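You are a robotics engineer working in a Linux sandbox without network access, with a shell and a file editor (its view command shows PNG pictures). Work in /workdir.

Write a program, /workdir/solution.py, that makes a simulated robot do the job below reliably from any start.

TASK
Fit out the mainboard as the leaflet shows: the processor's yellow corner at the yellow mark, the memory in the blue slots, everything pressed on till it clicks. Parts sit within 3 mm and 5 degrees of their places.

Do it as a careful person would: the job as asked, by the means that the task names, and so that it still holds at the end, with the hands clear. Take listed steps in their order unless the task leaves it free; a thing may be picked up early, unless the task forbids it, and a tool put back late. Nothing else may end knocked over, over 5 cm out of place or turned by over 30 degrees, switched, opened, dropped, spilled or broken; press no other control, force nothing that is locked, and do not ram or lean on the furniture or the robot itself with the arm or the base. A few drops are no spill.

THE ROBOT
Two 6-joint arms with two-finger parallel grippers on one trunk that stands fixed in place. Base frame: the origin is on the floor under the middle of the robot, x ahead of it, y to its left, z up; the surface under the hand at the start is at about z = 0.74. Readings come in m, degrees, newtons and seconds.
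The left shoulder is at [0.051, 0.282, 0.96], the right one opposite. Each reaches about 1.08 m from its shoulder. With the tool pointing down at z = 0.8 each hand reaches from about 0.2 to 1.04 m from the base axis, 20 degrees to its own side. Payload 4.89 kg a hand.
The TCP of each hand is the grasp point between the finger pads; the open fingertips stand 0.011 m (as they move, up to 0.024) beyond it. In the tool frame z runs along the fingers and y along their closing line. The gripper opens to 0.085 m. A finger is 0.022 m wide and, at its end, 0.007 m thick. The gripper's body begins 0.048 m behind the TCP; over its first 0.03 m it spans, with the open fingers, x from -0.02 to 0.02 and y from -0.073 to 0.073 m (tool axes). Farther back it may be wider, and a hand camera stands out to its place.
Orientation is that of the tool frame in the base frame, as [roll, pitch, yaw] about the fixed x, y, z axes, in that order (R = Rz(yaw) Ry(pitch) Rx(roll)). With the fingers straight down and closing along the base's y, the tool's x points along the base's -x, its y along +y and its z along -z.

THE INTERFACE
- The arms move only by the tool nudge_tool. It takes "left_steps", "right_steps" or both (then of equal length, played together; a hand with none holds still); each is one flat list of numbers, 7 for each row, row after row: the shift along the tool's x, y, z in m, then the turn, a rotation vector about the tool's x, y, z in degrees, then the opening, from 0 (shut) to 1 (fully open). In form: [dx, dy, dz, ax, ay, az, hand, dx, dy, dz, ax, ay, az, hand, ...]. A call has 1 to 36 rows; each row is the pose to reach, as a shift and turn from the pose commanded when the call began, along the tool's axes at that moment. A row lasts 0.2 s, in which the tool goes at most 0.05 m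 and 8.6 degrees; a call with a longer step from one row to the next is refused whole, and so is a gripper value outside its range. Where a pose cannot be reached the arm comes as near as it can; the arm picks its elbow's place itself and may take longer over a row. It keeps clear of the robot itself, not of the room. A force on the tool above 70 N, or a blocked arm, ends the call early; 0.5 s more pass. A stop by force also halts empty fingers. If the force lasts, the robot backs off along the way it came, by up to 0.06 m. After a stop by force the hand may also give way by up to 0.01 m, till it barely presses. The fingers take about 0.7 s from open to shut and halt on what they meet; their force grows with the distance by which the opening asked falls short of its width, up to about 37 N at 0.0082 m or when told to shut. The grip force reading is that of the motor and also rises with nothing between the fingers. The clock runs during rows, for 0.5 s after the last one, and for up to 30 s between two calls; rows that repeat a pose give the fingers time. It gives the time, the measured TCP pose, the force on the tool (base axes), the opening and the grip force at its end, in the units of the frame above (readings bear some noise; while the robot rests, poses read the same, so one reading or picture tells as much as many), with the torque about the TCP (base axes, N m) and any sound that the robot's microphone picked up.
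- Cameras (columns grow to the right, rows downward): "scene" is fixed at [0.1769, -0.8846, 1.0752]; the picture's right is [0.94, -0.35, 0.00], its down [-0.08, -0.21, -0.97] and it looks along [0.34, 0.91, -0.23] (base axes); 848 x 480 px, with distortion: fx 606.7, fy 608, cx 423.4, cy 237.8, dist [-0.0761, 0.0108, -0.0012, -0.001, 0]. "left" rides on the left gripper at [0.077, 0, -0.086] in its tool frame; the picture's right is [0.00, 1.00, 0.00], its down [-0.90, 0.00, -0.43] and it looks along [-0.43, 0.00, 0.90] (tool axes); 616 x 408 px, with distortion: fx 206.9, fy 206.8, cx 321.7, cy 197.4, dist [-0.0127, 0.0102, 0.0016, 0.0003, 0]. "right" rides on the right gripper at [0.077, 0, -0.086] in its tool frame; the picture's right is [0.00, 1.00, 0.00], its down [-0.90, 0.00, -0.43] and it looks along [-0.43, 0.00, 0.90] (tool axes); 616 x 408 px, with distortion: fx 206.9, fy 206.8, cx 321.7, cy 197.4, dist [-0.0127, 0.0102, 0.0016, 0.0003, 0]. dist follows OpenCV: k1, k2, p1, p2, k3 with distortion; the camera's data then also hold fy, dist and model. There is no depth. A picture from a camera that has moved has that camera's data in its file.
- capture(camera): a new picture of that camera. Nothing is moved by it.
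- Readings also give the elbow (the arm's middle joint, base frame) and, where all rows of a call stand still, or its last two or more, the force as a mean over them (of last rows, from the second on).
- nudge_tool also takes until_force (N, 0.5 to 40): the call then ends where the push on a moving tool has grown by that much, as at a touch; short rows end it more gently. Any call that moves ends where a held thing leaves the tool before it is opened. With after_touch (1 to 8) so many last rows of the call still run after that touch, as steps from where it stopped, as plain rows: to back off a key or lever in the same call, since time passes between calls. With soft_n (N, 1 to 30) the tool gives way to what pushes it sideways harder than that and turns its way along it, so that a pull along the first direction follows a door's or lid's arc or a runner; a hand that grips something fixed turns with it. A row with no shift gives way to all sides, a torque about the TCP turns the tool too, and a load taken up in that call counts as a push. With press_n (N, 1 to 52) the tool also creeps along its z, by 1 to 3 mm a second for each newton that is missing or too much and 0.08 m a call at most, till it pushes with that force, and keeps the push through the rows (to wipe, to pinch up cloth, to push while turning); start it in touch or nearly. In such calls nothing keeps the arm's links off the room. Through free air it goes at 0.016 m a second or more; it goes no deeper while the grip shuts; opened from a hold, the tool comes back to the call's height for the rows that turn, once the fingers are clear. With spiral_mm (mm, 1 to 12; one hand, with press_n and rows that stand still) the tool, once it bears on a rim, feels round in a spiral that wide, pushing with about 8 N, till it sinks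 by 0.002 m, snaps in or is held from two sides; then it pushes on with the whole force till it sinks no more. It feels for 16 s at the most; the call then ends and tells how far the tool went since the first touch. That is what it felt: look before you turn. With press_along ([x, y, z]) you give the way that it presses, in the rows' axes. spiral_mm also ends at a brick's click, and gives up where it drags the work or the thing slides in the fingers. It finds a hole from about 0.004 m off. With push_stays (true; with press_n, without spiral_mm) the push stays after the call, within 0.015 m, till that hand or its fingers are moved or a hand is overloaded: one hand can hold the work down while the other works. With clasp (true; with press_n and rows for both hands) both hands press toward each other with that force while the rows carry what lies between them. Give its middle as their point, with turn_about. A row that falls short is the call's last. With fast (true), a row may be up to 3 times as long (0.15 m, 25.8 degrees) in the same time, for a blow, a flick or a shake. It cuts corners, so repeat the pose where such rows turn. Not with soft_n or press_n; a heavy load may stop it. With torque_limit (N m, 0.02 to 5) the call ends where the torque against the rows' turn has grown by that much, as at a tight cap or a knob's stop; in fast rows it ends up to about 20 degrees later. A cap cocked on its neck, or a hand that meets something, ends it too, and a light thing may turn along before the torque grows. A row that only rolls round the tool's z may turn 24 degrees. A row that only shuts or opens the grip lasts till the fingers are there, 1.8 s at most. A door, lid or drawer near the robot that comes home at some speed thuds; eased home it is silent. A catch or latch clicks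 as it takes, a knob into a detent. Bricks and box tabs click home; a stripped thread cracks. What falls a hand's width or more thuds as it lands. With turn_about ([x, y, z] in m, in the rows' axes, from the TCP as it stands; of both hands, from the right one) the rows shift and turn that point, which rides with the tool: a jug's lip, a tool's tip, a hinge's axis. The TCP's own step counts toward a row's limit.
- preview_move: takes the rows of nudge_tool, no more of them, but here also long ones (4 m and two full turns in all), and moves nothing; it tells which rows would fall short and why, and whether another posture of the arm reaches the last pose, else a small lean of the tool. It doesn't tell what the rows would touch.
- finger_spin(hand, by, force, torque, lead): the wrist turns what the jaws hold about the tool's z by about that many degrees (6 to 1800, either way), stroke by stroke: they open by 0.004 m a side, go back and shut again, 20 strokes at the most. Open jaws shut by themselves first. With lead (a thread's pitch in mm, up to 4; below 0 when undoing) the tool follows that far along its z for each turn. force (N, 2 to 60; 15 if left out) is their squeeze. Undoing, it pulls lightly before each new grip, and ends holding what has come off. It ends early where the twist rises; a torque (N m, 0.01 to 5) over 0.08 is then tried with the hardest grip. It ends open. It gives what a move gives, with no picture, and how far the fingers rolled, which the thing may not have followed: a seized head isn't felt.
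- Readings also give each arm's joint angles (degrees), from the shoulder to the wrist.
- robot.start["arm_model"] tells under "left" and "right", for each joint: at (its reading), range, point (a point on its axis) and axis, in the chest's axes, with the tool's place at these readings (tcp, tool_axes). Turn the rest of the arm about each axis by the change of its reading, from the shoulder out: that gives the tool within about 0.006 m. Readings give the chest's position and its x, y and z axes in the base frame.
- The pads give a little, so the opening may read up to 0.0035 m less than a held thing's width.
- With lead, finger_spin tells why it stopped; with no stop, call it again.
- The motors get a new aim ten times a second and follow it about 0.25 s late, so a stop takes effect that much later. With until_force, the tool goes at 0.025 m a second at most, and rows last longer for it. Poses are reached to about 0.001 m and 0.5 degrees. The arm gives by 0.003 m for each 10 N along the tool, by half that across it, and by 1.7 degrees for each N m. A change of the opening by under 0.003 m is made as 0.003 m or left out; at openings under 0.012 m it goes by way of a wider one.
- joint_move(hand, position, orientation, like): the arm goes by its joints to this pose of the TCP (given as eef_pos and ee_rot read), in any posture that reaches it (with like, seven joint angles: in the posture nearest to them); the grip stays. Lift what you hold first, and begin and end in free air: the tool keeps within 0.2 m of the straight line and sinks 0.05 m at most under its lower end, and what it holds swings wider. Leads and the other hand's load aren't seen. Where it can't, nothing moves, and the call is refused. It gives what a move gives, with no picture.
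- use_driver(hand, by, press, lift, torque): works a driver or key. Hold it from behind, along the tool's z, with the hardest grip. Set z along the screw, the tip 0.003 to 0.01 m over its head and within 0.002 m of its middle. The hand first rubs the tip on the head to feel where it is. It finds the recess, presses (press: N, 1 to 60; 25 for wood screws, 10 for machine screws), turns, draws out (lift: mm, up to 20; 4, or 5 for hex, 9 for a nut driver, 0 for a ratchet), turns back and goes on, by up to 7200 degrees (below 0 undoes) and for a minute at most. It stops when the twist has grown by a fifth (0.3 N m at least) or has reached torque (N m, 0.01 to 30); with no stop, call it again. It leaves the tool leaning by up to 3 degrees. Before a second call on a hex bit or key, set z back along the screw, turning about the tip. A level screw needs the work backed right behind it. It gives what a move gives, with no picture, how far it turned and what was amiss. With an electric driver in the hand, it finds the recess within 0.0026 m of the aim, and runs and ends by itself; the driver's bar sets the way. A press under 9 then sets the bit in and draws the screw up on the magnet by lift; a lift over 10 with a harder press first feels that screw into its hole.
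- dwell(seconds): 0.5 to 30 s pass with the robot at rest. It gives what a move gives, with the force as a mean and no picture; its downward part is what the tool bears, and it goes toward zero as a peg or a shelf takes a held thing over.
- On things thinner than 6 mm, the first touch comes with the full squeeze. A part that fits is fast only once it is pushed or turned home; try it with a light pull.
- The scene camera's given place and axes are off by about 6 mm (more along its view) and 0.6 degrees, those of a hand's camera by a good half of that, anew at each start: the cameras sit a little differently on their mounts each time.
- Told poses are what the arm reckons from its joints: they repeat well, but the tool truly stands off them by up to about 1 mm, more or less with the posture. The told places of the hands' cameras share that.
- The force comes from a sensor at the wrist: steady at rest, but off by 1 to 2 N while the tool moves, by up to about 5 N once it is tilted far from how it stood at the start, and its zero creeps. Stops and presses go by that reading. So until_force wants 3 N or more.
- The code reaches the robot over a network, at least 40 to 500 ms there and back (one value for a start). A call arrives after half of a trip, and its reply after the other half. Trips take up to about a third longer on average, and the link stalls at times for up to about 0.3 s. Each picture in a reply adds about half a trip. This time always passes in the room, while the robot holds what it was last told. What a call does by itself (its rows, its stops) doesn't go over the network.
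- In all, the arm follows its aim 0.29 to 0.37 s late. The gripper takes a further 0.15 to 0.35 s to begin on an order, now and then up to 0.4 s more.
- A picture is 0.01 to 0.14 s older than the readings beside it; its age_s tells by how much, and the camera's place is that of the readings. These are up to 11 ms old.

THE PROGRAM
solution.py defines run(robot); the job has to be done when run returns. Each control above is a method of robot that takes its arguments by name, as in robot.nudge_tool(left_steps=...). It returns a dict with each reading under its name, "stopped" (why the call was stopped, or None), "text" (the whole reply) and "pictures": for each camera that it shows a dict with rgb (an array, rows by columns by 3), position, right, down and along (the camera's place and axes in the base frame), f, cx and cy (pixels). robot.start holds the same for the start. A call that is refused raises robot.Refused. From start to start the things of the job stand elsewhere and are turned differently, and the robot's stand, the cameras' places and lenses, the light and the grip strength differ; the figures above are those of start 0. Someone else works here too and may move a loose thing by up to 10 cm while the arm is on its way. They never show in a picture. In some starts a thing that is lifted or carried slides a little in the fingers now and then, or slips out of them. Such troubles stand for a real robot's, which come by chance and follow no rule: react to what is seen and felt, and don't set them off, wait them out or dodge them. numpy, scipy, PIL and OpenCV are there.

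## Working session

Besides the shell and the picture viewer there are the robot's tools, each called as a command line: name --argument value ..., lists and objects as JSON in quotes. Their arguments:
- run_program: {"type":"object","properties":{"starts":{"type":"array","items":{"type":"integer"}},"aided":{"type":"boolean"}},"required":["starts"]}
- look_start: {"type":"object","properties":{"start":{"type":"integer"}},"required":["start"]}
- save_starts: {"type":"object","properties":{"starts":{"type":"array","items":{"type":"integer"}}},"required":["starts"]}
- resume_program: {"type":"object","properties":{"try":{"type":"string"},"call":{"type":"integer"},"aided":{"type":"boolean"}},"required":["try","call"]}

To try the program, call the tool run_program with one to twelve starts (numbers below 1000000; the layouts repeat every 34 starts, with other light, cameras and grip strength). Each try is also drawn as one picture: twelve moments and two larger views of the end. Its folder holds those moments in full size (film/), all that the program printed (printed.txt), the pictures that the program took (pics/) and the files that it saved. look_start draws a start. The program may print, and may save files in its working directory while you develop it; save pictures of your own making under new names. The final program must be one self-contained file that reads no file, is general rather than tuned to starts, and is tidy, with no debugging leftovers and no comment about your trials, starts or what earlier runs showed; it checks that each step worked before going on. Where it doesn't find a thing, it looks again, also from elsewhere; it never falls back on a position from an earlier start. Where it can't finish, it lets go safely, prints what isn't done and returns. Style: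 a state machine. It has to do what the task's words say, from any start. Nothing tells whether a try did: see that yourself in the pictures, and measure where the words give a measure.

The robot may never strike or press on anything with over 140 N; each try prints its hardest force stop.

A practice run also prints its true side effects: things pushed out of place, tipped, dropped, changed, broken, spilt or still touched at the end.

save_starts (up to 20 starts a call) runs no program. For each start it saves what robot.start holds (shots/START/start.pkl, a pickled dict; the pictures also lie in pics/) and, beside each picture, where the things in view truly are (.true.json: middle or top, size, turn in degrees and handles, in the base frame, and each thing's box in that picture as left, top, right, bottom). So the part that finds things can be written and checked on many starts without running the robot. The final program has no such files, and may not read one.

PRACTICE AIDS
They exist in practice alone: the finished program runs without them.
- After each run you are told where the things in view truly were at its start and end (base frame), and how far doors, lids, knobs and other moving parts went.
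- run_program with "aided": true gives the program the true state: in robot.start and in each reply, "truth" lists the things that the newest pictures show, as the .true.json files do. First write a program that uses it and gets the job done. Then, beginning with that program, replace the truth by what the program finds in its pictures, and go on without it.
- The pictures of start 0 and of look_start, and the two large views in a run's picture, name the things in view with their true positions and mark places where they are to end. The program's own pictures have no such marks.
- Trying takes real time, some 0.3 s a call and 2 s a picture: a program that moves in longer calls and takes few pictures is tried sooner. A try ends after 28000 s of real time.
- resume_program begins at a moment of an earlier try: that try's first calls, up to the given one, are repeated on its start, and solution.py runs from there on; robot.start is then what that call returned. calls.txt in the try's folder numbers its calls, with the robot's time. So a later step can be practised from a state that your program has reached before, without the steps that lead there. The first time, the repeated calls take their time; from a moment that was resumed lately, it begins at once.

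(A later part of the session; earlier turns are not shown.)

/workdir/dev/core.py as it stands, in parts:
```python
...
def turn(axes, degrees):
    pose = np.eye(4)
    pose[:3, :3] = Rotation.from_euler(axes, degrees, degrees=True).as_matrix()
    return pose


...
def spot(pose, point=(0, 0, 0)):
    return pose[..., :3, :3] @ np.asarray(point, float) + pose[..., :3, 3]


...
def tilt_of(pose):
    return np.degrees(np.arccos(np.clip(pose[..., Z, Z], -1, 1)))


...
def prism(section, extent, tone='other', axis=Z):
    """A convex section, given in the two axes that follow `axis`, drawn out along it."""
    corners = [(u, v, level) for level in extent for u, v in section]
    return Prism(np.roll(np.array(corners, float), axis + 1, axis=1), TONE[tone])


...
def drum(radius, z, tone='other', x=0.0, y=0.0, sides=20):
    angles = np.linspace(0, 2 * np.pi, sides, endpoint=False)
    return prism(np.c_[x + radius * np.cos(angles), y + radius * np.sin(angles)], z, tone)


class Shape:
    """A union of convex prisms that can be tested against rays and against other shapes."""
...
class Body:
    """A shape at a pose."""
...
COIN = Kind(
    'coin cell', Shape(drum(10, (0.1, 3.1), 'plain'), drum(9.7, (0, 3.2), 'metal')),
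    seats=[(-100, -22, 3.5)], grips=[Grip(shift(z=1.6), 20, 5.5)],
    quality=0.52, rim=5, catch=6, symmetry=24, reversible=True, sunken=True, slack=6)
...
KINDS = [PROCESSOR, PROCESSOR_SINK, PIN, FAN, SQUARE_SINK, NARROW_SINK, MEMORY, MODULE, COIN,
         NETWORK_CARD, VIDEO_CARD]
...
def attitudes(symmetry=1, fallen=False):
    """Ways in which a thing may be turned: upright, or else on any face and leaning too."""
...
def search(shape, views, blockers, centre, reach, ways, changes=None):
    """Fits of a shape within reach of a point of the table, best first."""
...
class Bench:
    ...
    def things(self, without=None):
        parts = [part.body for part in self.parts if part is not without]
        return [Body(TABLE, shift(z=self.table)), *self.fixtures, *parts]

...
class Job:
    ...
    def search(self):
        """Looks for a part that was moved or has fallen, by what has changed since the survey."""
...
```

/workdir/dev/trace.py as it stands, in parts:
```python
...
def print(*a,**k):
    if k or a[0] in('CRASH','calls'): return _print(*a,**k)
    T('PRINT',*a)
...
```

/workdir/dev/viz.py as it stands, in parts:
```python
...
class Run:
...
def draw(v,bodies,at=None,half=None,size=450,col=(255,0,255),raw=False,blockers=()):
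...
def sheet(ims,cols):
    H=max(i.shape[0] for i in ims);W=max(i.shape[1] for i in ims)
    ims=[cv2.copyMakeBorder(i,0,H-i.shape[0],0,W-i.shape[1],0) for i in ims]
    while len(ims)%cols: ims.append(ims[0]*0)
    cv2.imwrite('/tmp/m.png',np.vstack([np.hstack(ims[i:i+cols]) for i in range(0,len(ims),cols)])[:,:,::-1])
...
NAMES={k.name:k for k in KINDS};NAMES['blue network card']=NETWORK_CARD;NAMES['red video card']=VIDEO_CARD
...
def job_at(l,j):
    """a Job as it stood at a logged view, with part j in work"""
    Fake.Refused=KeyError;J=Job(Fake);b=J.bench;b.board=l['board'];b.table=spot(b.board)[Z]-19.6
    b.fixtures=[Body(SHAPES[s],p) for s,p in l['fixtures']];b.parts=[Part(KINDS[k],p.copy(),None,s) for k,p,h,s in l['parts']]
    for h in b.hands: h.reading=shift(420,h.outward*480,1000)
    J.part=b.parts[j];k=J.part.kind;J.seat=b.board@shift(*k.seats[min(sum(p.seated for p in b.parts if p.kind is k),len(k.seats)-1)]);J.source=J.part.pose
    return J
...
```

run_program --starts '[35,49,60,61,66,55]' --aided true

```text
start 35: the program ran to its end; ended at 1330 s after 687 calls; force stops 0; side effects: mb memory3 is still touched; picture: runs/018_start35/film.png
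truly, at the start (base frame, m): processor middle [0.558, -0.193, 0.756], turned -82.0 degrees; processor heat sink middle [0.986, -0.231, 0.758], turned -56.0 degrees; coin cell middle [0.563, -0.259, 0.756], turned -90.0 degrees; push pin middle [0.673, -0.325, 0.762], turned -90.0 degrees; push pin middle [0.713, -0.325, 0.762], turned -90.0 degrees; push pin middle [0.753, -0.325, 0.762], turned -90.0 degrees; push pin middle [0.793, -0.325, 0.762], turned -90.0 degrees; cooler fan middle [0.802, -0.226, 0.747], turned 1.0 degrees; memory stick middle [0.773, 0.319, 0.76], turned -90.0 degrees; memory stick middle [0.773, 0.283, 0.76], turned -90.0 degrees; memory stick middle [0.773, 0.247, 0.76], turned -90.0 degrees; memory stick middle [0.773, 0.211, 0.76], turned -90.0 degrees; red video card middle [0.624, 0.273, 0.784], turned -90.0 degrees; blue network card middle [0.566, 0.285, 0.784], turned -90.0 degrees; security module middle [0.568, 0.197, 0.757], turned -90.0 degrees; narrow heat sink middle [0.547, -0.016, 0.752], turned 91.0 degrees
truly, at the end (base frame, m): processor heat sink middle [0.748, 0.01, 0.786], turned -90.0 degrees; coin cell middle [0.563, -0.259, 0.756], turned -90.0 degrees; push pin middle [0.711, -0.027, 0.778], turned -52.0 degrees; push pin middle [0.711, 0.047, 0.779], turned -131.0 degrees; push pin middle [0.786, -0.027, 0.778], turned -112.0 degrees; push pin middle [0.786, 0.048, 0.778], turned -55.0 degrees; cooler fan middle [0.748, 0.01, 0.806], turned -90.0 degrees; memory stick middle [0.773, 0.319, 0.76], turned -90.0 degrees; memory stick middle [0.773, 0.283, 0.76], turned -90.0 degrees; memory stick middle [0.641, 0.022, 0.866], turned 41.0 degrees; memory stick middle [0.755, -0.062, 0.778], turned -90.0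 degrees; red video card middle [0.624, 0.273, 0.784], turned -90.0 degrees; blue network card middle [0.566, 0.285, 0.784], turned -90.0 degrees; narrow heat sink middle [0.817, -0.017, 0.774], turned -90.0 degrees; narrow heat sink middle [0.817, 0.037, 0.774], turned -90.0 degrees; square heat sink middle [0.635, -0.074, 0.771], turned 90.0 degrees
truly, parts that move: small cooler rotor turns from 0 (shut) to 360 (open) degrees: 0 at the start, 0 to 16.7 on the way, 16.7 at the end
calls 687 time 1329.5

start 49: the program ran to its end; ended at 4018 s after 2047 calls; force stops 1, the hardest at 70 N; side effects: none; picture: runs/018_start49/film.png
truly, at the start (base frame, m): processor middle [0.466, -0.15, 0.756], turned -88.0 degrees; processor heat sink middle [0.647, -0.155, 0.758], turned -96.0 degrees; coin cell middle [0.462, -0.197, 0.751], turned -100.0 degrees; push pin middle [0.573, -0.275, 0.762], turned -90.0 degrees; push pin middle [0.613, -0.275, 0.762], turned -90.0 degrees; push pin middle [0.653, -0.275, 0.762], turned -90.0 degrees; push pin middle [0.693, -0.275, 0.762], turned -90.0 degrees; cooler fan middle [0.852, -0.137, 0.747], turned 105.0 degrees; memory stick middle [0.673, 0.369, 0.76], turned -90.0 degrees; memory stick middle [0.673, 0.333, 0.76], turned -90.0 degrees; memory stick middle [0.673, 0.297, 0.76], turned -90.0 degrees; memory stick middle [0.673, 0.261, 0.76], turned -90.0 degrees; red video card middle [0.524, 0.323, 0.784], turned -90.0 degrees; blue network card middle [0.466, 0.335, 0.784], turned -90.0 degrees; security module middle [0.468, 0.247, 0.757], turned -90.0 degrees; narrow heat sink middle [0.462, 0.173, 0.752], turned -70.0 degrees
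truly, at the end (base frame, m): processor heat sink middle [0.648, 0.06, 0.786], turned -90.0 degrees; coin cell middle [0.461, -0.201, 0.753], turned -117.0 degrees; push pin middle [0.61, 0.022, 0.778], turned -64.0 degrees; push pin middle [0.611, 0.098, 0.778], turned -118.0 degrees; push pin middle [0.686, 0.023, 0.778], turned -118.0 degrees; push pin middle [0.686, 0.098, 0.778], turned -59.0 degrees; cooler fan middle [0.648, 0.06, 0.806], turned 90.0 degrees; memory stick middle [0.655, 0.151, 0.778], turned -90.0 degrees; memory stick middle [0.68, -0.171, 0.756], turned -90.0 degrees; memory stick middle [0.655, -0.031, 0.778], turned -90.0 degrees; memory stick middle [0.672, 0.221, 0.742], turned -86.0 degrees; red video card middle [0.573, 0.199, 0.772], turned -104.0 degrees; blue network card middle [0.515, 0.142, 0.803], turned -91.0 degrees; security module middle [0.509, 0.078, 0.776], turned -92.0 degrees; narrow heat sink middle [0.717, 0.033, 0.774], turned -90.0 degrees; narrow heat sink middle [0.717, 0.087, 0.774], turned 90.0 degrees
calls 2047 time 4017.5

start 60: the program ran to its end; ended at 4527 s after 2433 calls; force stops 0; side effects: none; picture: runs/018_start60/film.png
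truly, at the start (base frame, m): processor middle [0.412, -0.098, 0.756], turned -96.0 degrees; processor heat sink middle [0.585, -0.11, 0.758], turned 82.0 degrees; coin cell middle [0.413, -0.159, 0.756], turned -90.0 degrees; push pin middle [0.523, -0.225, 0.762], turned -90.0 degrees; push pin middle [0.563, -0.225, 0.762], turned -90.0 degrees; push pin middle [0.603, -0.225, 0.762], turned -90.0 degrees; push pin middle [0.643, -0.225, 0.762], turned -90.0 degrees; cooler fan middle [0.714, -0.1, 0.747], turned -150.0 degrees; memory stick middle [0.623, 0.419, 0.76], turned -90.0 degrees; memory stick middle [0.623, 0.383, 0.76], turned -90.0 degrees; memory stick middle [0.623, 0.347, 0.76], turned -90.0 degrees; memory stick middle [0.623, 0.311, 0.76], turned -90.0 degrees; red video card middle [0.474, 0.373, 0.784], turned -90.0 degrees; blue network card middle [0.416, 0.385, 0.784], turned -90.0 degrees; security module middle [0.418, 0.297, 0.757], turned -90.0 degrees; narrow heat sink middle [0.395, 0.065, 0.752], turned -174.0 degrees
truly, at the end (base frame, m): processor heat sink middle [0.598, 0.11, 0.786], turned 90.0 degrees; coin cell middle [0.416, -0.151, 0.753], turned 91.0 degrees; push pin middle [0.561, 0.073, 0.779], turned 128.0 degrees; push pin middle [0.561, 0.147, 0.778], turned -113.0 degrees; push pin middle [0.636, 0.073, 0.778], turned -128.0 degrees; push pin middle [0.636, 0.148, 0.779], turned -37.0 degrees; cooler fan middle [0.598, 0.11, 0.806], turned 90.0 degrees; memory stick middle [0.581, 0.171, 0.775], turned -85.0 degrees; memory stick middle [0.605, 0.185, 0.778], turned -90.0 degrees; memory stick middle [0.605, 0.019, 0.778], turned -90.0 degrees; memory stick middle [0.605, 0.039, 0.778], turned -90.0 degrees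; red video card middle [0.507, 0.158, 0.803], turned -90.0 degrees; blue network card middle [0.465, 0.192, 0.803], turned -90.0 degrees; security module middle [0.459, 0.128, 0.776], turned -90.0 degrees; narrow heat sink middle [0.667, 0.137, 0.774], turned -90.0 degrees; narrow heat sink middle [0.667, 0.083, 0.774], turned -90.0 degrees
calls 2433 time 4526.9

start 61: the program ran to its end; ended at 2502 s after 1209 calls; force stops 0; side effects: none; picture: runs/018_start61/film.png
truly, at the start (base frame, m): processor middle [0.563, -0.099, 0.756], turned -90.0 degrees; processor heat sink middle [0.722, -0.105, 0.758], turned -16.0 degrees; coin cell middle [0.563, -0.159, 0.756], turned -90.0 degrees; push pin middle [0.673, -0.225, 0.762], turned -90.0 degrees; push pin middle [0.713, -0.225, 0.762], turned -90.0 degrees; push pin middle [0.753, -0.225, 0.762], turned -90.0 degrees; push pin middle [0.793, -0.225, 0.762], turned -90.0 degrees; cooler fan middle [0.85, -0.149, 0.747], turned -41.0 degrees; memory stick middle [0.773, 0.419, 0.76], turned -90.0 degrees; memory stick middle [0.773, 0.383, 0.76], turned -90.0 degrees; memory stick middle [0.773, 0.347, 0.76], turned -90.0 degrees; memory stick middle [0.773, 0.311, 0.76], turned -90.0 degrees; red video card middle [0.624, 0.373, 0.784], turned -90.0 degrees; blue network card middle [0.566, 0.385, 0.784], turned -90.0 degrees; security module middle [0.568, 0.297, 0.757], turned -90.0 degrees; narrow heat sink middle [0.77, 0.284, 0.752], turned -9.0 degrees
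truly, at the end (base frame, m): processor heat sink middle [0.748, 0.11, 0.786], turned -90.0 degrees; coin cell middle [0.613, 0.088, 0.765], turned -75.0 degrees; push pin middle [0.71, 0.072, 0.78], turned 23.0 degrees; push pin middle [0.711, 0.147, 0.778], turned -122.0 degrees; push pin middle [0.786, 0.073, 0.778], turned -122.0 degrees; push pin middle [0.786, 0.147, 0.778], turned 105.0 degrees; cooler fan middle [0.748, 0.11, 0.806], turned -90.0 degrees; memory stick middle [0.755, 0.201, 0.778], turned -90.0 degrees; memory stick middle [0.755, 0.182, 0.778], turned -90.0 degrees; memory stick middle [0.755, 0.019, 0.778], turned -90.0 degrees; memory stick middle [0.755, 0.038, 0.778], turned -90.0 degrees; red video card middle [0.657, 0.158, 0.803], turned -90.0 degrees; blue network card middle [0.615, 0.192, 0.803], turned -90.0 degrees; security module middle [0.609, 0.128, 0.776], turned -90.0 degrees; narrow heat sink middle [0.817, 0.137, 0.774], turned -90.0 degrees; narrow heat sink middle [0.817, 0.083, 0.774], turned 90.0 degrees
calls 1209 time 2502.1

start 66: the program ran to its end; ended at 4229 s after 2084 calls; force stops 1, the hardest at 70 N; side effects: none; picture: runs/018_start66/film.png
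truly, at the start (base frame, m): processor middle [0.563, -0.299, 0.756], turned -90.0 degrees; processor heat sink middle [0.689, -0.312, 0.758], turned -79.0 degrees; coin cell middle [0.563, -0.359, 0.756], turned -90.0 degrees; push pin middle [0.673, -0.425, 0.762], turned -90.0 degrees; push pin middle [0.713, -0.425, 0.762], turned -90.0 degrees; push pin middle [0.753, -0.425, 0.762], turned -90.0 degrees; push pin middle [0.793, -0.425, 0.762], turned -90.0 degrees; cooler fan middle [0.921, -0.435, 0.747], turned 137.0 degrees; memory stick middle [0.773, 0.219, 0.76], turned -90.0 degrees; memory stick middle [0.773, 0.183, 0.76], turned -90.0 degrees; memory stick middle [0.773, 0.147, 0.76], turned -90.0 degrees; memory stick middle [0.773, 0.111, 0.76], turned -90.0 degrees; red video card middle [0.624, 0.173, 0.784], turned -90.0 degrees; blue network card middle [0.566, 0.185, 0.784], turned -90.0 degrees; security module middle [0.568, 0.097, 0.757], turned -90.0 degrees; narrow heat sink middle [0.634, 0.282, 0.752], turned 13.0 degrees
truly, at the end (base frame, m): processor heat sink middle [0.748, -0.09, 0.786], turned -90.0 degrees; coin cell middle [0.613, -0.112, 0.765], turned -88.0 degrees; push pin middle [0.711, -0.127, 0.778], turned -58.0 degrees; push pin middle [0.738, -0.276, 0.746], turned -43.0 degrees; push pin middle [0.786, -0.128, 0.778], turned -109.0 degrees; push pin middle [0.711, -0.052, 0.778], turned -102.0 degrees; cooler fan middle [0.748, -0.09, 0.806], turned -90.0 degrees; memory stick middle [0.714, -0.29, 0.745], turned -111.0 degrees; memory stick middle [0.755, -0.019, 0.778], turned -90.0 degrees; memory stick middle [0.755, -0.181, 0.778], turned -90.0 degrees; memory stick middle [0.755, -0.161, 0.778],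 turned -90.0 degrees; red video card middle [0.657, -0.042, 0.803], turned -90.0 degrees; blue network card middle [0.615, -0.008, 0.803], turned -90.0 degrees; security module middle [0.609, -0.072, 0.776], turned -90.0 degrees; narrow heat sink middle [0.634, 0.282, 0.752], turned 13.0 degrees; narrow heat sink middle [0.817, -0.117, 0.774], turned 90.0 degrees
calls 2084 time 4229.1

start 55: the program ran to its end; ended at 3505 s after 1972 calls; force stops 0; side effects: none; picture: runs/018_start55/film.png
truly, at the start (base frame, m): processor middle [0.41, -0.194, 0.756], turned -71.0 degrees; processor heat sink middle [0.64, -0.207, 0.758], turned -162.0 degrees; coin cell middle [0.402, -0.26, 0.752], turned -93.0 degrees; push pin middle [0.523, -0.325, 0.762], turned -90.0 degrees; push pin middle [0.563, -0.325, 0.762], turned -90.0 degrees; push pin middle [0.603, -0.325, 0.762], turned -90.0 degrees; push pin middle [0.643, -0.325, 0.762], turned -90.0 degrees; cooler fan middle [0.742, -0.326, 0.747], turned 151.0 degrees; memory stick middle [0.623, 0.319, 0.76], turned -90.0 degrees; memory stick middle [0.623, 0.283, 0.76], turned -90.0 degrees; memory stick middle [0.623, 0.247, 0.76], turned -90.0 degrees; memory stick middle [0.623, 0.211, 0.76], turned -90.0 degrees; red video card middle [0.474, 0.273, 0.784], turned -90.0 degrees; blue network card middle [0.416, 0.285, 0.784], turned -90.0 degrees; security module middle [0.418, 0.197, 0.757], turned -90.0 degrees; narrow heat sink middle [0.368, -0.03, 0.752], turned 104.0 degrees
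truly, at the end (base frame, m): processor heat sink middle [0.598, 0.01, 0.786], turned -90.0 degrees; coin cell middle [0.402, -0.26, 0.752], turned -93.0 degrees; push pin middle [0.56, -0.027, 0.779], turned -122.0 degrees; push pin middle [0.561, 0.048, 0.778], turned -139.0 degrees; push pin middle [0.635, -0.027, 0.778], turned 119.0 degrees; push pin middle [0.635, 0.047, 0.779], turned -102.0 degrees; cooler fan middle [0.598, 0.01, 0.806], turned 0.0 degrees; memory stick middle [0.605, 0.101, 0.778], turned -90.0 degrees; memory stick middle [0.609, 0.179, 0.745], turned -91.0 degrees; memory stick middle [0.605, -0.081, 0.778], turned -90.0 degrees; memory stick middle [0.617, 0.162, 0.747], turned 90.0 degrees; red video card middle [0.507, 0.058, 0.803], turned -90.0 degrees; blue network card middle [0.465, 0.092, 0.803], turned -90.0 degrees; security module middle [0.459, 0.028, 0.776], turned -90.0 degrees; narrow heat sink middle [0.667, -0.017, 0.774], turned 90.0 degrees; narrow heat sink middle [0.667, 0.037, 0.774], turned -90.0 degrees
calls 1972 time 3504.9
```

```bash
cd /workdir/dev; python3 st.py 018; for s in 35 49 55 60 61 66; do awk -v F=$s '/SABOTAGE/{sab=$1;ns++} /grip . 0.0 ->/{g=$2} /== /{st=$4" "$5" "$6} /!!.*(slipp|left the tool)/{ if(!(sab && $1-sab<4) && $1-last>2) printf "%s:%s dt%d %s; ", F, $1, $2-g, st; last=$1} END{print "sab",ns}' ../runs/018_start$s/trace.txt; done
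```

```text
018_start35 687 cpu61:lpi(slip)lpiu sink111:lFpi(slip)lFpiu pin256:lpi(slip)lpi21 fan340:lpi(slip)lpi21 nar405:lpi(slip)lpi21 mem470:lpi(slip)lpR(slid)lpMHMi21 mem555:lpi(slip)lFpR(slid)lpM(noway)M(noway)M(noway)M(noway)M(noway)SKIP!L(noway)L(noway)
018_start49 2047 cpu61:lpi(slip)lFpMiu pin258:lpi(slip)lFpMHMi21 fan362:lpi(slip)lFpi21 nar474:lpi(slip)lFpMHMi28 mem603:lpi(slip)lFpR(slid)lFpR(slid)lpR(slid)lpR(slid)lpR(slid)lFpR(slid)SKIP! mem845:lpi(slip)lFpR(slid)lp(closed)lpMHMi(stands)Mi(stands)Mi(stands)Mi(stands)SKIP!L coi1198:lFp(gone)lp(closed)lp(closed)lp(closed)lp(closed)lp(closed)lpSKIP! net1333:lpi(short)Mi9 vid1362:lpi(slip)lF(sight)lF(sight)lF(sight)lF(sight)lF(sight)lFpR(slid)SKIP!
018_start55 1972 cpu63:lpi(slip)lFpMiu pin186:lpi(slip)lFpMLlpMiu(noclick)lFpMi21 pin379:lpi(slip)lFpMiu22 pin494:lpi(slip)lpi21 pin535:lpi(slip)lFpMi21 fan624:lpi(slip)lFpi21 mem787:lpi(slip)lFpR(slid)lFpR(slid)lFpR(slid)lFpR(slid)lFpR(slid)lFpR(slid)SKIP! mem1137:lpi(slip)lFpR(slid)lpR(slid)lFp(closed)lpR(slid)lpR(slid)lFp(closed)SKIP! mem1362:l(short)lpi21 coi1424:lFp(gone)lFpR(slid)lpR(slid)lpR(slid)lFpR(slid)lFpR(slid)lpR(slid)SKIP! vid1928:lpi(slip)lpi14
018_start60 2433 cpu61:lpi(slip)lFpMiu pin250:lpi(slip)lFpM(slip)lFpMHMi21 fan439:lp(gone)lFpi(stands)Mi21 squ541:lpi(slip)lpi21 nar580:lp(slip)lp(slip)lp(slip)lpMi(slip)lu22 nar664:lpi(slip)lFpMLlpMSlpi21 mem882:lp(slip)lpMi(slip)lF(sight)lF(sight)lF(sight)lF(sight)lF(sight)SKIP! coi1488:lpi(slip)lFp(met)lFp(met)lFp(met)lFp(met)lFp(met)lFpSKIP! vid2321:lpi(slip)lFpMHMi14
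018_start61 1209 sink91:lpi(slip)lpiu pin136:lpi(slip)lFpMi21 pin276:lpi(slip)lFpMLlpM(slip)lFpMi28 squ466:lpi(slip)lpi21 nar534:lF(sight)lFpi(slip)lFpLlpMLlpMHMi21 mem869:lpi(slip)lpi21 mem909:lpi(slip)lpMi21 mem954:lpi(slip)lFpMHMi21 sec1086:lpi(slip)lpi21
018_start66 2084 sink96:lFpi(slip)lFpMiu pin231:lpi(slip)lFpR(slid)lpR(slid)lFpR(slid)lFpR(slid)lFpR(slid)lFpR(slid)SKIP! pin514:lpi(slip)lpi21 pin558:lpi(slip)lFpR(slid)lFpMHMi21 squ765:lpi(slip)lpi(slip)lFpi21 nar888:lF(sight)lF(sight)lF(sight)lF(sight)lF(sight)lF(sight)lF(sight)SKIP! mem1765:lpi(slip)lFpMHMLlFpR(slid)lpR(slid)lpR(slid)lpR(slid)lpR(slid)lpR(slid)SKIP!
sab 7
sab 8
sab 10
60:323 dt10 measure push pin; 60:595 dt3 pick narrow heat; 60:609 dt3 pick narrow heat; 60:625 dt3 pick narrow heat; 60:650 dt25 insert narrow heat; 60:896 dt3 pick memory stick; sab 7
61:367 dt7 measure push pin; 61:885 dt5 insert memory stick; sab 8
66:799 dt9 insert square heat; sab 7
```

```bash
cd /workdir/dev; cat > rg <<'EOF'
#!/bin/bash
# rg run_start from to [extra exclude]
awk -v a=$2 -v b=$3 '$1>=a && $1<=b' ../runs/$1/trace.txt | grep -vE "register|PRINT|feel . 45 20|== recover|${4:-XXX}" | sed -E "s/\) \['\[.*/)/" | ./sh
EOF
chmod +x rg; ./rg 018_start60 585 664 "end |== "; echo; ./rg 018_start49 1198 1290; echo; ./rg 018_start55 1424 1560 "== "
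```

```text
587 fit_at [-1.2 162.0 8.4 y49.9 t179.9] q0.38 moved 4.0 0.3
587 plan_route l(w14.0 o36 y68 t0 c0.4+0.4)=>l(w14.0 o20 y90 t0 c1.1+0.4)
589 refine [-1.4 162.1 -15.6 y158.4 t0.1] q0.43 moved 0.2 0.0
593 feel l 45 5N -> False [0.5 165.2 19.7 y68.3 t0.1] w35.7 c 0
594 grip l 0.0 -> 13.9
595 !! Setback('it slipped out of the fingers') ['[0.4 165.1 49.3 y68.3 t0.2]', '[-140.2 -590.7 240.1 y0.4 t0.3]']
596 grip l 5.0 -> 6.1
603 fit_at [-1.1 161.8 -15.4 y157.4 t0.1] q0.33 moved 0.3 1.0
603 plan_route l(w14.0 o36 y67 t0 c0.4+0.4)=>l(w14.0 o20 y90 t0 c1.1+0.4)
605 refine [-1.7 162.1 -15.4 y157.4 t0.1] q0.40 moved 0.7 0.0
607 feel l 45 5N -> False [0.7 165.7 19.2 y67.5 t0.0] w36.4 c 0
608 grip l 0.0 -> 14.3
609 !! Setback('it slipped out of the fingers') ['[1.0 165.5 50.6 y67.5 t0.1]', '[-140.3 -590.7 240.1 y0.4 t0.3]']
610 grip l 5.0 -> 6.1
617 fit_at [-1.2 161.6 -15.1 y156.9 t0.2] q0.31 moved 0.4 0.5
617 plan_route l(w14.0 o36 y67 t0 c0.4+1.4)=>l(w14.0 o20 y90 t0 c1.1+1.4)
619 refine [-1.8 162.0 -15.0 y-23.2 t0.2] q0.36 moved 0.7 0.0
623 feel l 45 5N -> False [-0.7 165.5 19.7 y66.9 t0.1] w35.7 c 0
624 grip l 0.0 -> 14.3
625 !! Setback('it slipped out of the fingers') ['[-0.2 166.1 49.4 y66.6 t0.2]', '[-140.0 -590.6 240.0 y0.4 t0.3]']
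626 grip l 5.0 -> 6.1
633 fit_at [0.2 162.4 -13.5 y-27.8 t12.6] q0.34 moved 1.8 13.3
633 plan_route l(w14.0 o36 y62 t13 c0.6+3.1)=>l(w14.0 o20 y-90 t0 c1.1+3.1)
636 refine [0.0 162.4 -13.5 y-27.8 t12.6] q0.55 moved 0.2 0.0
639 feel l 45 5N -> False [-9.4 158.1 20.6 y62.2 t12.7] w35.7 c 0
640 grip l 0.0 -> 13.9
641 draw True [-9.2 158.3 50.4 y62.2 t12.7] w13.9
648 fit_in_hand change [ 0.1 -0.1 0.5 0. 1.4 0.1] q0.48
648 plan_route l(w13.9 o20 y-90 t2 c0.9+0.0)=>l(w13.9 o20 y-90 t2 c0.9+0.0)
650 !! Setback('it slipped out of the fingers') ['[103.7 -22.3 57.8 y-90.7 t1.7]', '[-140.1 -591.2 240.4 y0.2 t0.2]']
651 grip l 5.0 -> 6.1
658 fit_at [102.8 -26.6 5.7 y179.9 t0.0] q0.47 moved 0.9 0.3
659 grip l 0.0 -> 0.0
662 feel l 16 5N -> True [104.2 -26.9 50.3 y45.2 t0.1] w0.0 c 0
663 feel l 16 22N -> True [104.2 -27.0 49.2 y45.2 t0.1] w0.0 c 1

1198 end [-104.0 18.0 2.3 y0.0 t0.0] T [ 0.6 -0.6 -1.1] yaw -2.0 tilt 0.0
1198 == choose security module
1198 == locate coin cell
1205 fit_at [-149.1 -272.4 5.6 y-4.4 t36.9] q0.24 moved 10.9 37.2
1205 end [-150.0 -270.9 -5.6 y0.1 t0.0] T [ 0.5 9.1 -3.8] yaw -27.0 tilt 63.0
1205 == search coin cell
1236 search [11.5 155.8 -11.5 y155.5 t105.0] q0.58
1242 fit_at [11.7 155.7 -12.6 y154.1 t105.3] q0.55 moved 1.1 2.8
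1242 weighed 0.55
1242 end [11.5 158.8 -13.4 y-146.4 t74.7] T [-163.8 -418.1 5.2] yaw -27.0 tilt 63.0
1242 == pick coin cell
1242 plan_route l(w20.0 o33 y-87 t0 c2.0+0.0)->-
1245 refine [11.8 159.4 -13.4 y-86.4 t74.7] q0.18 moved 0.7 0.0
1245 !! Setback('it is no longer where it was seen') ['[11.5 158.0 50.1 y-86.3 t0.8]', '[-189.0 -541.3 242.0 y0.1 t0.2]']
1245 end [11.5 158.8 -13.4 y-86.4 t74.7] T [-163.8 -418.1 5.2] yaw -27.0 tilt 63.0
1246 grip l 33.0 -> 32.8
1247 end [11.5 158.8 -13.4 y-86.4 t74.7] T [-163.8 -418.1 5.2] yaw -27.0 tilt 63.0
1247 == locate coin cell
1253 fit_at [11.6 159.0 -13.3 y-83.7 t75.2] q0.58 moved 0.3 3.1
1253 end [11.6 159.0 -13.3 y-83.7 t75.2] T [-163.9 -418.3 5.1] yaw -27.0 tilt 63.0
1253 == pick coin cell
1253 plan_route l(w20.0 o42 y-86 t3 c0.6+1.3)->-
1256 refine [11.6 159.1 -13.3 y96.2 t75.2] q0.27 moved 0.1 0.0
1260 feel l 45 5N -> False [11.2 157.4 7.4 y-86.0 t2.5] w42.4 c 4
1261 grip l 0.0 -> 0.0
1261 !! Setback('the fingers closed to 0.0 mm instead of 20 mm') ['[11.0 157.2 6.7 y-86.0 t2.5]', '[-189.0 -541.4 242.0 y0.1 t0.2]']
1261 end [11.6 159.1 -13.3 y96.2 t75.2] T [-164. -418.4 5.1] yaw -27.0 tilt 63.0
1262 grip l 5.0 -> 6.0
1263 end [11.6 159.0 -13.3 y96.3 t75.2] T [-163.9 -418.3 5.1] yaw -27.0 tilt 63.0
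1263 == locate coin cell
1270 fit_at [11.7 158.9 -13.6 y98.4 t75.1] q0.58 moved 0.3 1.8
1270 end [11.7 158.9 -13.6 y98.4 t75.1] T [-164. -418.2 5.4] yaw -27.0 tilt 63.0
1270 == pick coin cell
1270 plan_route l(w20.0 o42 y-85 t4 c1.1+2.3)->-
1273 refine [11.7 159.2 -13.6 y-81.6 t75.1] q0.24 moved 0.3 0.0
1277 feel l 45 5N -> False [10.2 157.6 6.6 y-84.5 t3.9] w42.4 c 4
1278 grip l 0.0 -> 0.0
1278 !! Setback('the fingers closed to 0.0 mm instead of 20 mm') ['[10.3 158.4 6.8 y-84.5 t4.1]', '[-188.9 -541.3 242.0 y0.1 t0.2]']
1278 end [11.7 159.2 -13.6 y-81.6 t75.1] T [-164.1 -418.5 5.4] yaw -27.0 tilt 63.0
1279 grip l 5.0 -> 6.0
1280 end [11.7 158.9 -13.6 y-81.6 t75.1] T [-164. -418.2 5.4] yaw -27.0 tilt 63.0
1280 == locate coin cell
1287 fit_at [12.1 159.0 -13.0 y-82.9 t75.0] q0.58 moved 0.8 1.1
1287 end [12.1 159.0 -13.0 y-82.9 t75.0] T [-164.5 -418.3 4.8] yaw -27.0 tilt 63.0
1287 == pick coin cell
1287 plan_route l(w20.0 o42 y94 t3 c1.9+2.0)->-
1290 refine [12.2 159.1 -13.0 y97.1 t75.0] q0.26 moved 0.1 0.0

1424 end [-104.0 18.0 2.3 y0.0 t0.0] T [-0. -1.1 -1.5] yaw 0.0 tilt 0.0
1432 fit_at [-142.7 -275.4 -5.4 y-4.2 t0.0] q0.17 moved 7.6 4.4
1432 end [-149.3 -271.5 -5.6 y0.1 t0.0] T [-11.9 0.4 -5.2] yaw -3.0 tilt 46.0
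1463 search [8.5 148.7 -11.4 y159.2 t87.0] q0.42
1469 fit_at [8.1 148.9 -10.1 y165.5 t90.1] q0.45 moved 1.3 6.5
1469 weighed 0.42
1475 search [20.7 32.4 35.5 y-172.1 t93.4] q0.31
1481 fit_at [24.1 30.5 35.4 y168.9 t90.1] q0.22 moved 4.0 16.7
1481 weighed 0.19
1487 search nothing
1493 search [3.9 201.6 5.3 y17.3 t98.5] q0.44
1499 fit_at [3.9 202.4 4.8 y26.7 t90.0] q0.34 moved 0.9 13.0
1499 weighed 0.31
1506 search [-129.9 -210.9 -7.7 y-2.4 t125.5] q0.18
1506 search [-163.5 -190.4 -13.7 y-74.1 t34.6] q0.34
1512 fit_at [-164.6 -191.1 -13.6 y-62.2 t18.7] q0.27 moved 1.5 19.8
1512 weighed 0.23
1518 search [-129.3 -213.1 -7.7 y-177.6 t124.3] q0.24
1518 search [-156.7 -188.3 -11.2 y-161.6 t53.7] q0.37
1524 fit_at [-157.2 -189.7 -13.8 y-158.8 t36.1] q0.22 moved 2.9 18.1
1524 weighed 0.21
1532 search [95.6 38.4 11.1 y-128.8 t102.2] q0.44
1538 fit_at [97.5 38.3 -0.1 y-125.8 t94.3] q0.51 moved 11.1 8.1
1538 weighed 0.37
1538 search [57.8 101.4 40.2 y26.5 t96.3] q0.27
1538 search [4.8 457.5 -18.5 y-162.8 t0.1] q0.35
1544 fit_at [4.6 454.4 -16.4 y-164.1 t18.6] q0.16 moved 3.8 18.7
1544 weighed 0.06
1544 end [8.1 148.9 -10.1 y165.5 t90.1] T [-169.3 -421.6 0.9] yaw -3.0 tilt 46.0
1544 plan_route l(w20.0 o24 y85 t6 c4.1+1.3)->-
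1548 refine [8.3 148.9 -10.1 y90.6 t90.1] q0.16 moved 0.1 0.0
1548 !! Setback('it is no longer where it was seen') ['[15.3 149.8 55.0 y84.7 t6.1]', '[-142.8 -491.2 240.6 y0.1 t0.1]']
1548 end [8.1 148.9 -10.1 y90.5 t90.1] T [-169.3 -421.6 0.9] yaw -3.0 tilt 46.0
1549 grip l 24.1 -> 24.1
1550 end [8.1 148.9 -10.1 y90.5 t90.1] T [-169.3 -421.6 0.9] yaw -3.0 tilt 46.0
1556 fit_at [8.5 148.7 -10.0 y92.5 t90.1] q0.44 moved 0.4 3.2
1556 end [8.1 148.9 -10.1 y90.5 t90.1] T [-169.3 -421.6 0.9] yaw -3.0 tilt 46.0
```

```bash
cd /workdir/dev; cat >> viz.py <<'EOF'
def upto(R,n,c=3): return [R[i] for i in [i for i in R.ids if R.e[i][1]['n']<=n][-c:]]
def tr_of(V,k,near=None):
    T=[t for v in V[::-1] for t in v.l['truth'] or [] if NAMES.get(t['name']) is k]
    t=T[0] if near is None else min(T,key=lambda t:norm(np.array(t['centre'])*1e3-near))
    return np.array(t['centre'])*1e3,t
def idx(l,k,near=None):
    return min([j for j,(kk,p,h,s) in enumerate(l['parts']) if KINDS[kk] is k and not s],key=lambda j:0 if near is None else norm(spot(l['parts'][j][1])-near))
EOF
./py <<'EOF'
ims=[]
for d,n in (('018_start49',1205),('018_start55',1432),('018_start60',1510),('016_start17',0)):
    R=Run(d)
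    if not n: n=[int(x.split()[0]) for x in open(R.d+'/trace.txt') if 'locate coin' in x][0]+9
    if d.endswith('60'): n=[int(x.split()[0]) for x in open(R.d+'/trace.txt') if 'pick coin' in x][1]
    V=upto(R,n);c,t=tr_of(V,COIN);J=job_at(V[0].l,idx(V[0].l,COIN))
    class C:
        novelty=lambda p:np.ones(len(p));weighed=lambda s,f:f
    F=search(COIN.shape,V,J.bench.things(J.part),(*c[:2],J.bench.table),45,attitudes(24,True),C)
    print(d,t['tilt'],*['%.0f:t%.0f:%.2f'%(norm(spot(f.pose,COIN.shape.middle)-c),tilt_of(f.pose),f.quality) for f in F[:8]])
    ims+=[draw(v,[Body(COIN.shape,F[0].pose)][:v is V[0]],c,35,260) for v in V]
sheet(ims,3)
EOF
```

```text
018_start49 63 57:t83:0.39 44:t83:0.39 53:t103:0.37 60:t96:0.36 54:t96:0.35 52:t95:0.34 37:t80:0.34 53:t84:0.34
018_start55 46 41:t87:0.45 29:t27:0.37 35:t91:0.36 30:t102:0.34 41:t77:0.33 30:t16:0.33 28:t62:0.32 36:t72:0.32
018_start60 116 49:t149:0.08 50:t159:0.07 52:t14:0.00 58:t28:0.00 51:t27:0.00 54:t6:0.00
016_start17 25 3:t144:0.73 3:t144:0.73 3:t37:0.73 3:t144:0.72 3:t143:0.72 3:t143:0.72 3:t143:0.72 3:t143:0.72
```

View /tmp/m.png

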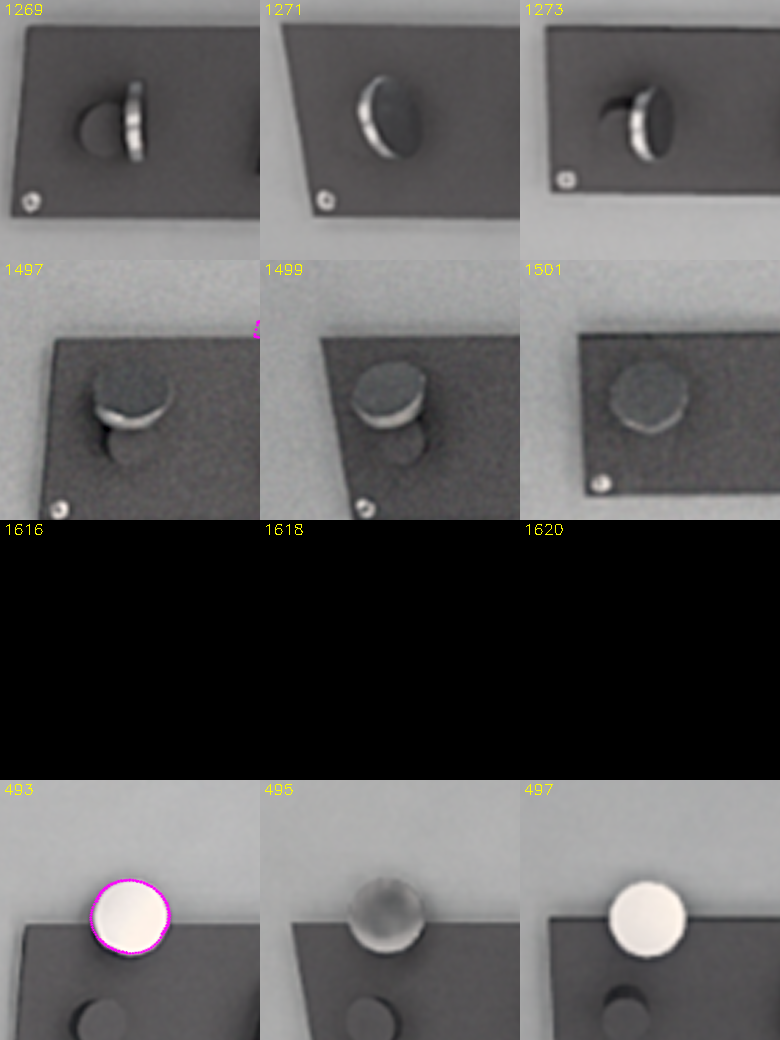

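```bash
cd /workdir/dev; grep -nE "fit_at|== (pick|search)" ../runs/018_start60/trace.txt | awk '$2>=1488 && $2<=1600' | cut -d: -f2- | ./sh | head -8; ./py <<'EOF'
ims=[]
def arc(half,tone):
    a=np.radians(np.linspace(90-half,90+half,9));return prism(10*np.c_[np.cos(a),np.sin(a)],(0.1,3.1),tone)
S={'a':Shape(arc(65,'light'),drum(9.8,(0,3.2),'plain')),'b':Shape(arc(65,'light'),drum(9.8,(0,3.2),'other')),'c':Shape(arc(65,'light'),drum(9.8,(0,3.2),'dark'))}
class C:
    novelty=lambda p:np.ones(len(p));weighed=lambda s,f:f
for d,n in (('018_start49',1205),('018_start55',1432),('018_start60',1516)):
    R=Run(d);V=upto(R,n);c,t=tr_of(V,COIN);J=job_at(V[0].l,idx(V[0].l,COIN))
    for key,sh in S.items():
        W=[turn('z',y)@turn('x',a) for y in range(0,360,15) for a in (45,65,85)]
        t0=time.time();F=search(sh,V,J.bench.things(J.part),(*c[:2],J.bench.table),45,W,C)
        print(d,key,t['tilt'],'%.0fs'%(time.time()-t0),*['%.0f:t%.0f:%.2f'%(norm(spot(f.pose,COIN.shape.middle)-c),tilt_of(f.pose),f.quality) for f in F[:3]+[f for f in F if norm(spot(f.pose,COIN.shape.middle)-c)>15][:2]])
        if key=='b': ims+=[draw(v,[Body(S['a'],F[0].pose)],c,25,260) for v in V]
sheet(ims,3)
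EOF
```

```text
018_start49 a 63 2s 3:t64:0.61 3:t64:0.61 3:t64:0.61 31:t99:0.28 27:t89:0.26Traceback (most recent call last):
  File "/workdir/dev/_tmp.py", line 12, in <module>
    t0=time.time();F=search(sh,V,J.bench.things(J.part),(*c[:2],J.bench.table),45,W,C)
                     ~~~~~~^^^^^^^^^^^^^^^^^^^^^^^^^^^^^^^^^^^^^^^^^^^^^^^^^^^^^^^^^^^
  File "/workdir/dev/core.py", line 920, in search
    poses = resting_poses(shape, views, blockers, lattice(reach, spacing) + centre, ways, changes)
  File "/workdir/dev/core.py", line 906, in resting_poses
    points = points[promising(shape, points, views)]
                    ~~~~~~~~~^^^^^^^^^^^^^^^^^^^^^^
  File "/workdir/dev/core.py", line 839, in promising
    share = np.bincount(shape.aspects[1][-1].ravel()) / shape.aspects[1][-1].size
                        ^^^^^^^^^^^^^
    val = self.func(instance)
  File "/workdir/dev/core.py", line 265, in aspects
    rows.append([thinned(v) for v in (*self.outline(eye, 0.8), *self.surface(eye, 16))])
                 ~~~~~~~^^^
  File "/workdir/dev/core.py", line 261, in thinned
    return values[np.linspace(0, len(values) - 1, 48).astype(int)]
           ~~~~~~^^^^^^^^^^^^^^^^^^^^^^^^^^^^^^^^^^^^^^^^^^^^^^^^^
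IndexError: index 0 is out of bounds for axis 0 with size 0
```

View /tmp/m.png

```text
The path /tmp/m.png does not exist. Please provide a valid path.
```

```bash
cd /workdir/dev; ./rg 018_start60 1500 1660 "search |weighed|grip" | head -24; ./py <<'EOF'
ims=[]
def arc(half,tone):
    a=np.radians(np.linspace(90-half,90+half,9));return prism(10*np.c_[np.cos(a),np.sin(a)],(0.1,3.1),tone)
S={'a':Shape(arc(65,'light'),drum(9.8,(0,3.2),'plain')),'c':Shape(arc(65,'light'),drum(9.8,(0,3.2),'dark'))}
class C:
    novelty=lambda p:np.ones(len(p));weighed=lambda s,f:f
for d,n in (('018_start49',1205),('018_start55',1432),('018_start60',1513)):
    R=Run(d);V=upto(R,n);c,t=tr_of(V,COIN);J=job_at(V[0].l,idx(V[0].l,COIN))
    for key,sh in S.items():
        W=[turn('z',y)@turn('x',a) for y in range(0,360,15) for a in (45,65,85)]
        t0=time.time();F=search(sh,V,J.bench.things(J.part),(*c[:2],J.bench.table),45,W,C)
        print(d,key,t['tilt'],'%.0fs'%(time.time()-t0),*['%.0f:t%.0f:%.2f'%(norm(spot(f.pose,COIN.shape.middle)-c),tilt_of(f.pose),f.quality) for f in F[:3]+[f for f in F if norm(spot(f.pose,COIN.shape.middle)-c)>15][:2]],spot(F[0].pose,COIN.shape.middle)-c)
        if key=='a': ims+=[draw(v,[Body(S['a'],F[0].pose)],c,25,260) for v in V]
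sheet(ims,3)
EOF
```

```text
1500 draw True [-150.2 -268.6 44.4 y2.2 t0.1] w20.1
1500 plan_route r(w20.1 o26 y-0 t0 c1.4+0.0)=>r(w20.1 o26 y-0 t0 c1.4+0.0)
1500 end [-150.6 -268.7 24.5 y-177.9 t0.0] T [ 1.9 -0.7 -1.1] yaw 0.0 tilt 2.0
1500 == insert coin cell
1501 SABOTAGE [-150.5 -268.7 84.9 y2.2 t0.1]
1502 !! Setback('it slipped out of the fingers') ['[-143.8 370.0 239.1 y0.1 t0.1]', '[-150.5 -268.7 84.9 y2.1 t0.1]']
1502 end [-150.9 -268.8 65.0 y-178.0 t0.1] T [ 5.2 7.4 -74.6] yaw 181.0 tilt 116.0
1504 end [-150.0 -269.0 -5.3 y-177.9 t0.0] T [ 4.3 7.6 -4.3] yaw 181.0 tilt 116.0
1504 == locate coin cell
1510 fit_at [-151.8 -271.5 4.4 y175.7 t33.5] q0.27 moved 9.6 34.1
1510 end [-150.0 -269.0 -5.3 y-177.9 t0.0] T [ 4.3 7.6 -4.3] yaw 181.0 tilt 116.0
1547 fit_at [-30.6 56.0 23.5 y-173.3 t103.9] q0.56 moved 0.2 6.5
1547 end [-30.6 56.0 23.5 y-173.3 t103.9] T [-115.8 -318.7 -31. ] yaw 181.0 tilt 116.0
1547 == pick coin cell
1547 plan_route l(w20.0 o42 y-90 t5 c2.0+1.3)->l(w20.0 o32 y-0 t30 c3.3+1.3)
1550 refine [-30.5 55.6 23.5 y-83.3 t103.9] q0.50 moved 0.4 0.0
1554 feel l 45 5N -> True [-28.3 57.0 54.5 y-89.8 t4.7] w42.5 c 5
1554 !! Setback('the fingers met something on their way') ['[-28.3 57.0 54.5 y-89.8 t4.7]', '[-140.5 -590.7 239.9 y0.3 t0.1]']
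1554 end [-30.5 55.6 23.5 y-83.3 t103.9] T [-115.9 -318.3 -31. ] yaw 181.0 tilt 116.0
1556 end [-30.6 56.0 23.5 y-83.3 t103.9] T [-115.8 -318.7 -31. ] yaw 181.0 tilt 116.0
1556 == locate coin cell
1562 fit_at [-30.4 56.4 23.1 y-67.6 t90.1] q0.42 moved 0.4 18.3
1562 end [-30.6 56.0 23.5 y-83.3 t103.9] T [-115.8 -318.7 -31. ] yaw 181.0 tilt 116.0
1600 fit_at [-30.7 56.7 24.4 y-172.2 t103.2] q0.55 moved 1.1 3.3
018_start49 a 63 2s 3:t64:0.61 3:t64:0.61 3:t64:0.61 31:t99:0.28 27:t89:0.26 [-2.7   1.17  1.09]
018_start49 c 63 2s 3:t116:0.49 3:t116:0.49 3:t64:0.47 27:t10:0.38 27:t24:0.36 [-2.43  1.2   0.97]
018_start55 a 46 2s 2:t47:0.54 2:t47:0.53 5:t14:0.39 50:t82:0.34 36:t97:0.30 [ 0.92 -0.2   1.44]
018_start55 c 46 1s 2:t47:0.44 2:t47:0.44 2:t47:0.41 31:t61:0.36 31:t13:0.33 [ 0.9  -0.17  1.44]
018_start60 a 116 2s 1:t69:0.61 1:t69:0.60 2:t69:0.60 20:t47:0.48 24:t9:0.47 [-0.32 -0.73 -1.17]
018_start60 c 116 1s 1:t64:0.38 1:t112:0.38 1:t116:0.38 25:t9:0.37 24:t6:0.34 [-0.42 -0.19  0.76]
```

View /tmp/m.png

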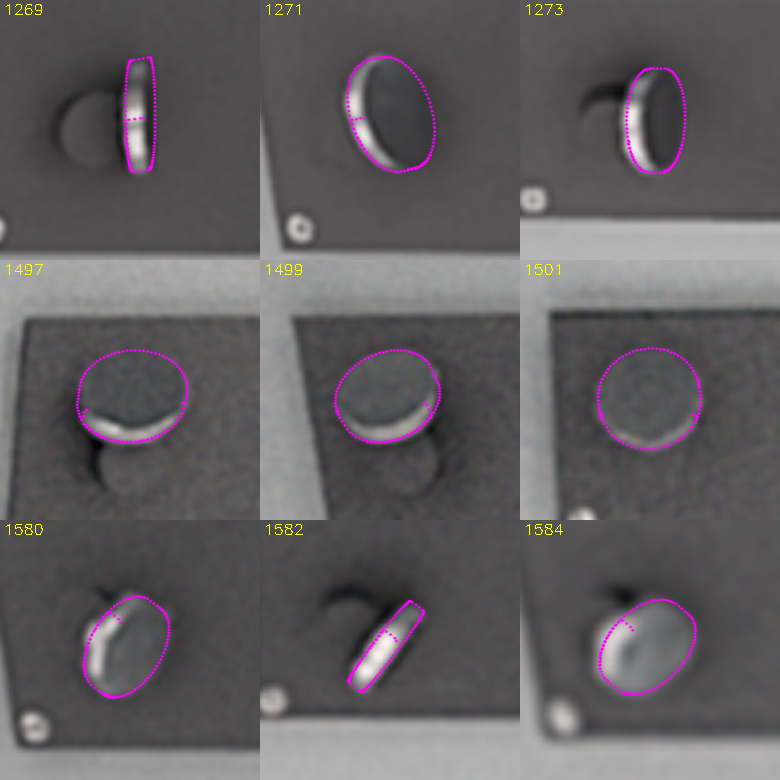

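```bash
cd /workdir/dev; ./rg 018_start66 30 62 | cut -c1-70; ./rg 018_start66 888 1015 "grip" | cut -c1-75;  ./rg 018_start61 30 62 | grep search | tail -3;  ./rg 018_start61 534 700 "grip|search " | cut -c1-75 | head -20
```

```text
36 calibrate mount [-1.1 2. -4.4 -0.1 0.2 0. ] board [713.4 -89.6 760.
36 end 
36 == survey 
888 end [104.0 -27.0 2.5 y-0.0 t0.0] T [-183.5 399.2 -23.3] yaw 103.0 tilt 
888 == choose narrow heat sink
888 == locate narrow heat sink
896 fit_at [-233.8 -160.7 4.4 y124.7 t180.0] q0.11 moved 3.3 0.1
896 end [-231.4 -158.4 4.4 y180.0 t180.0] T [151.6 531.3 -1.2] yaw 103.0 ti
896 == search narrow heat sink
928 search nothing
935 search [50.7 73.8 2.0 y-90.2 t10.4] q0.09
941 search [45.6 -74.6 0.9 y-89.8 t7.6] q0.09
949 search nothing
955 search nothing
955 search [-315.7 -130.6 19.1 y117.0 t74.2] q0.15
961 fit_at [-319.1 -130.1 28.7 y116.2 t69.7] q0.06 moved 11.1 4.6
961 weighed 0.05
967 search nothing
967 search [-293.8 -261.9 9.6 y-97.2 t84.6] q0.12
973 search [31.1 70.9 11.4 y93.8 t20.3] q0.10
973 search [32.1 -69.9 13.1 y89.6 t16.2] q0.13
973 search [-231.7 445.5 -19.5 y179.8 t0.2] q0.36
980 fit_at [-232.8 445.0 -19.6 y-179.9 t0.1] q0.14 moved 1.3 0.4
980 weighed 0.06
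980 !! Setback('it is not in sight') ['[-236.2 445.4 76.9 y-0.5 t0.5]', '[-
980 end [-231.4 -158.4 4.4 y180.0 t180.0] T [151.6 531.3 -1.2] yaw 103.0 ti
982 end [-231.4 -158.4 4.4 y180.0 t180.0] T [151.6 531.3 -1.2] yaw 103.0 ti
982 == locate narrow heat sink
989 fit_at [-233.9 -158.4 4.4 y-153.5 t180.0] q0.13 moved 2.5 0.4
989 end [-231.4 -158.4 4.4 y180.0 t180.0] T [334.6 132.3 20.8] yaw 180.0 ti
989 == search narrow heat sink
62 search [209.8 -363.8 -23.1 y103.4 t0.4] q0.60
62 search [-159.3 -80.2 -21.2 y-12.7 t0.6] q0.51
62 search [-232.9 457.8 -19.3 y179.4 t0.1] q0.37
534 end [104.0 -27.0 2.5 y-0.0 t0.0] T [-0. -0.1 -1.5] yaw 180.0 tilt 0.0
534 == choose narrow heat sink
534 == locate narrow heat sink
542 fit_at [-235.3 456.3 4.4 y53.3 t180.0] q0.14 moved 2.9 0.4
542 end [-232.9 457.8 4.4 y-178.2 t180.0] T [ 288.5 -284.8 -1.4] yaw 81.0 t
607 fit_at [-298.5 477.2 -2.9 y168.4 t58.9] q0.12 moved 13.5 5.5
607 weighed 0.10
626 fit_at [-235.3 444.3 -19.6 y180.0 t0.0] q0.16 moved 3.4 0.3
626 weighed 0.06
626 !! Setback('it is not in sight') ['[-238.4 446.9 77.3 y0.3 t0.1]', '[-2
626 end [-232.9 457.8 4.4 y-178.2 t180.0] T [ 288.5 -284.8 -1.4] yaw 81.0 t
628 end [-232.9 457.8 4.4 y-178.2 t180.0] T [ 288.5 -284.8 -1.4] yaw 81.0 t
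628 == locate narrow heat sink
634 fit_at [-235.6 457.2 4.4 y64.3 t180.0] q0.14 moved 2.8 0.6
634 end [-232.9 457.8 4.4 y-178.2 t180.0] T [ 288.5 -284.8 -1.4] yaw 81.0 t
```

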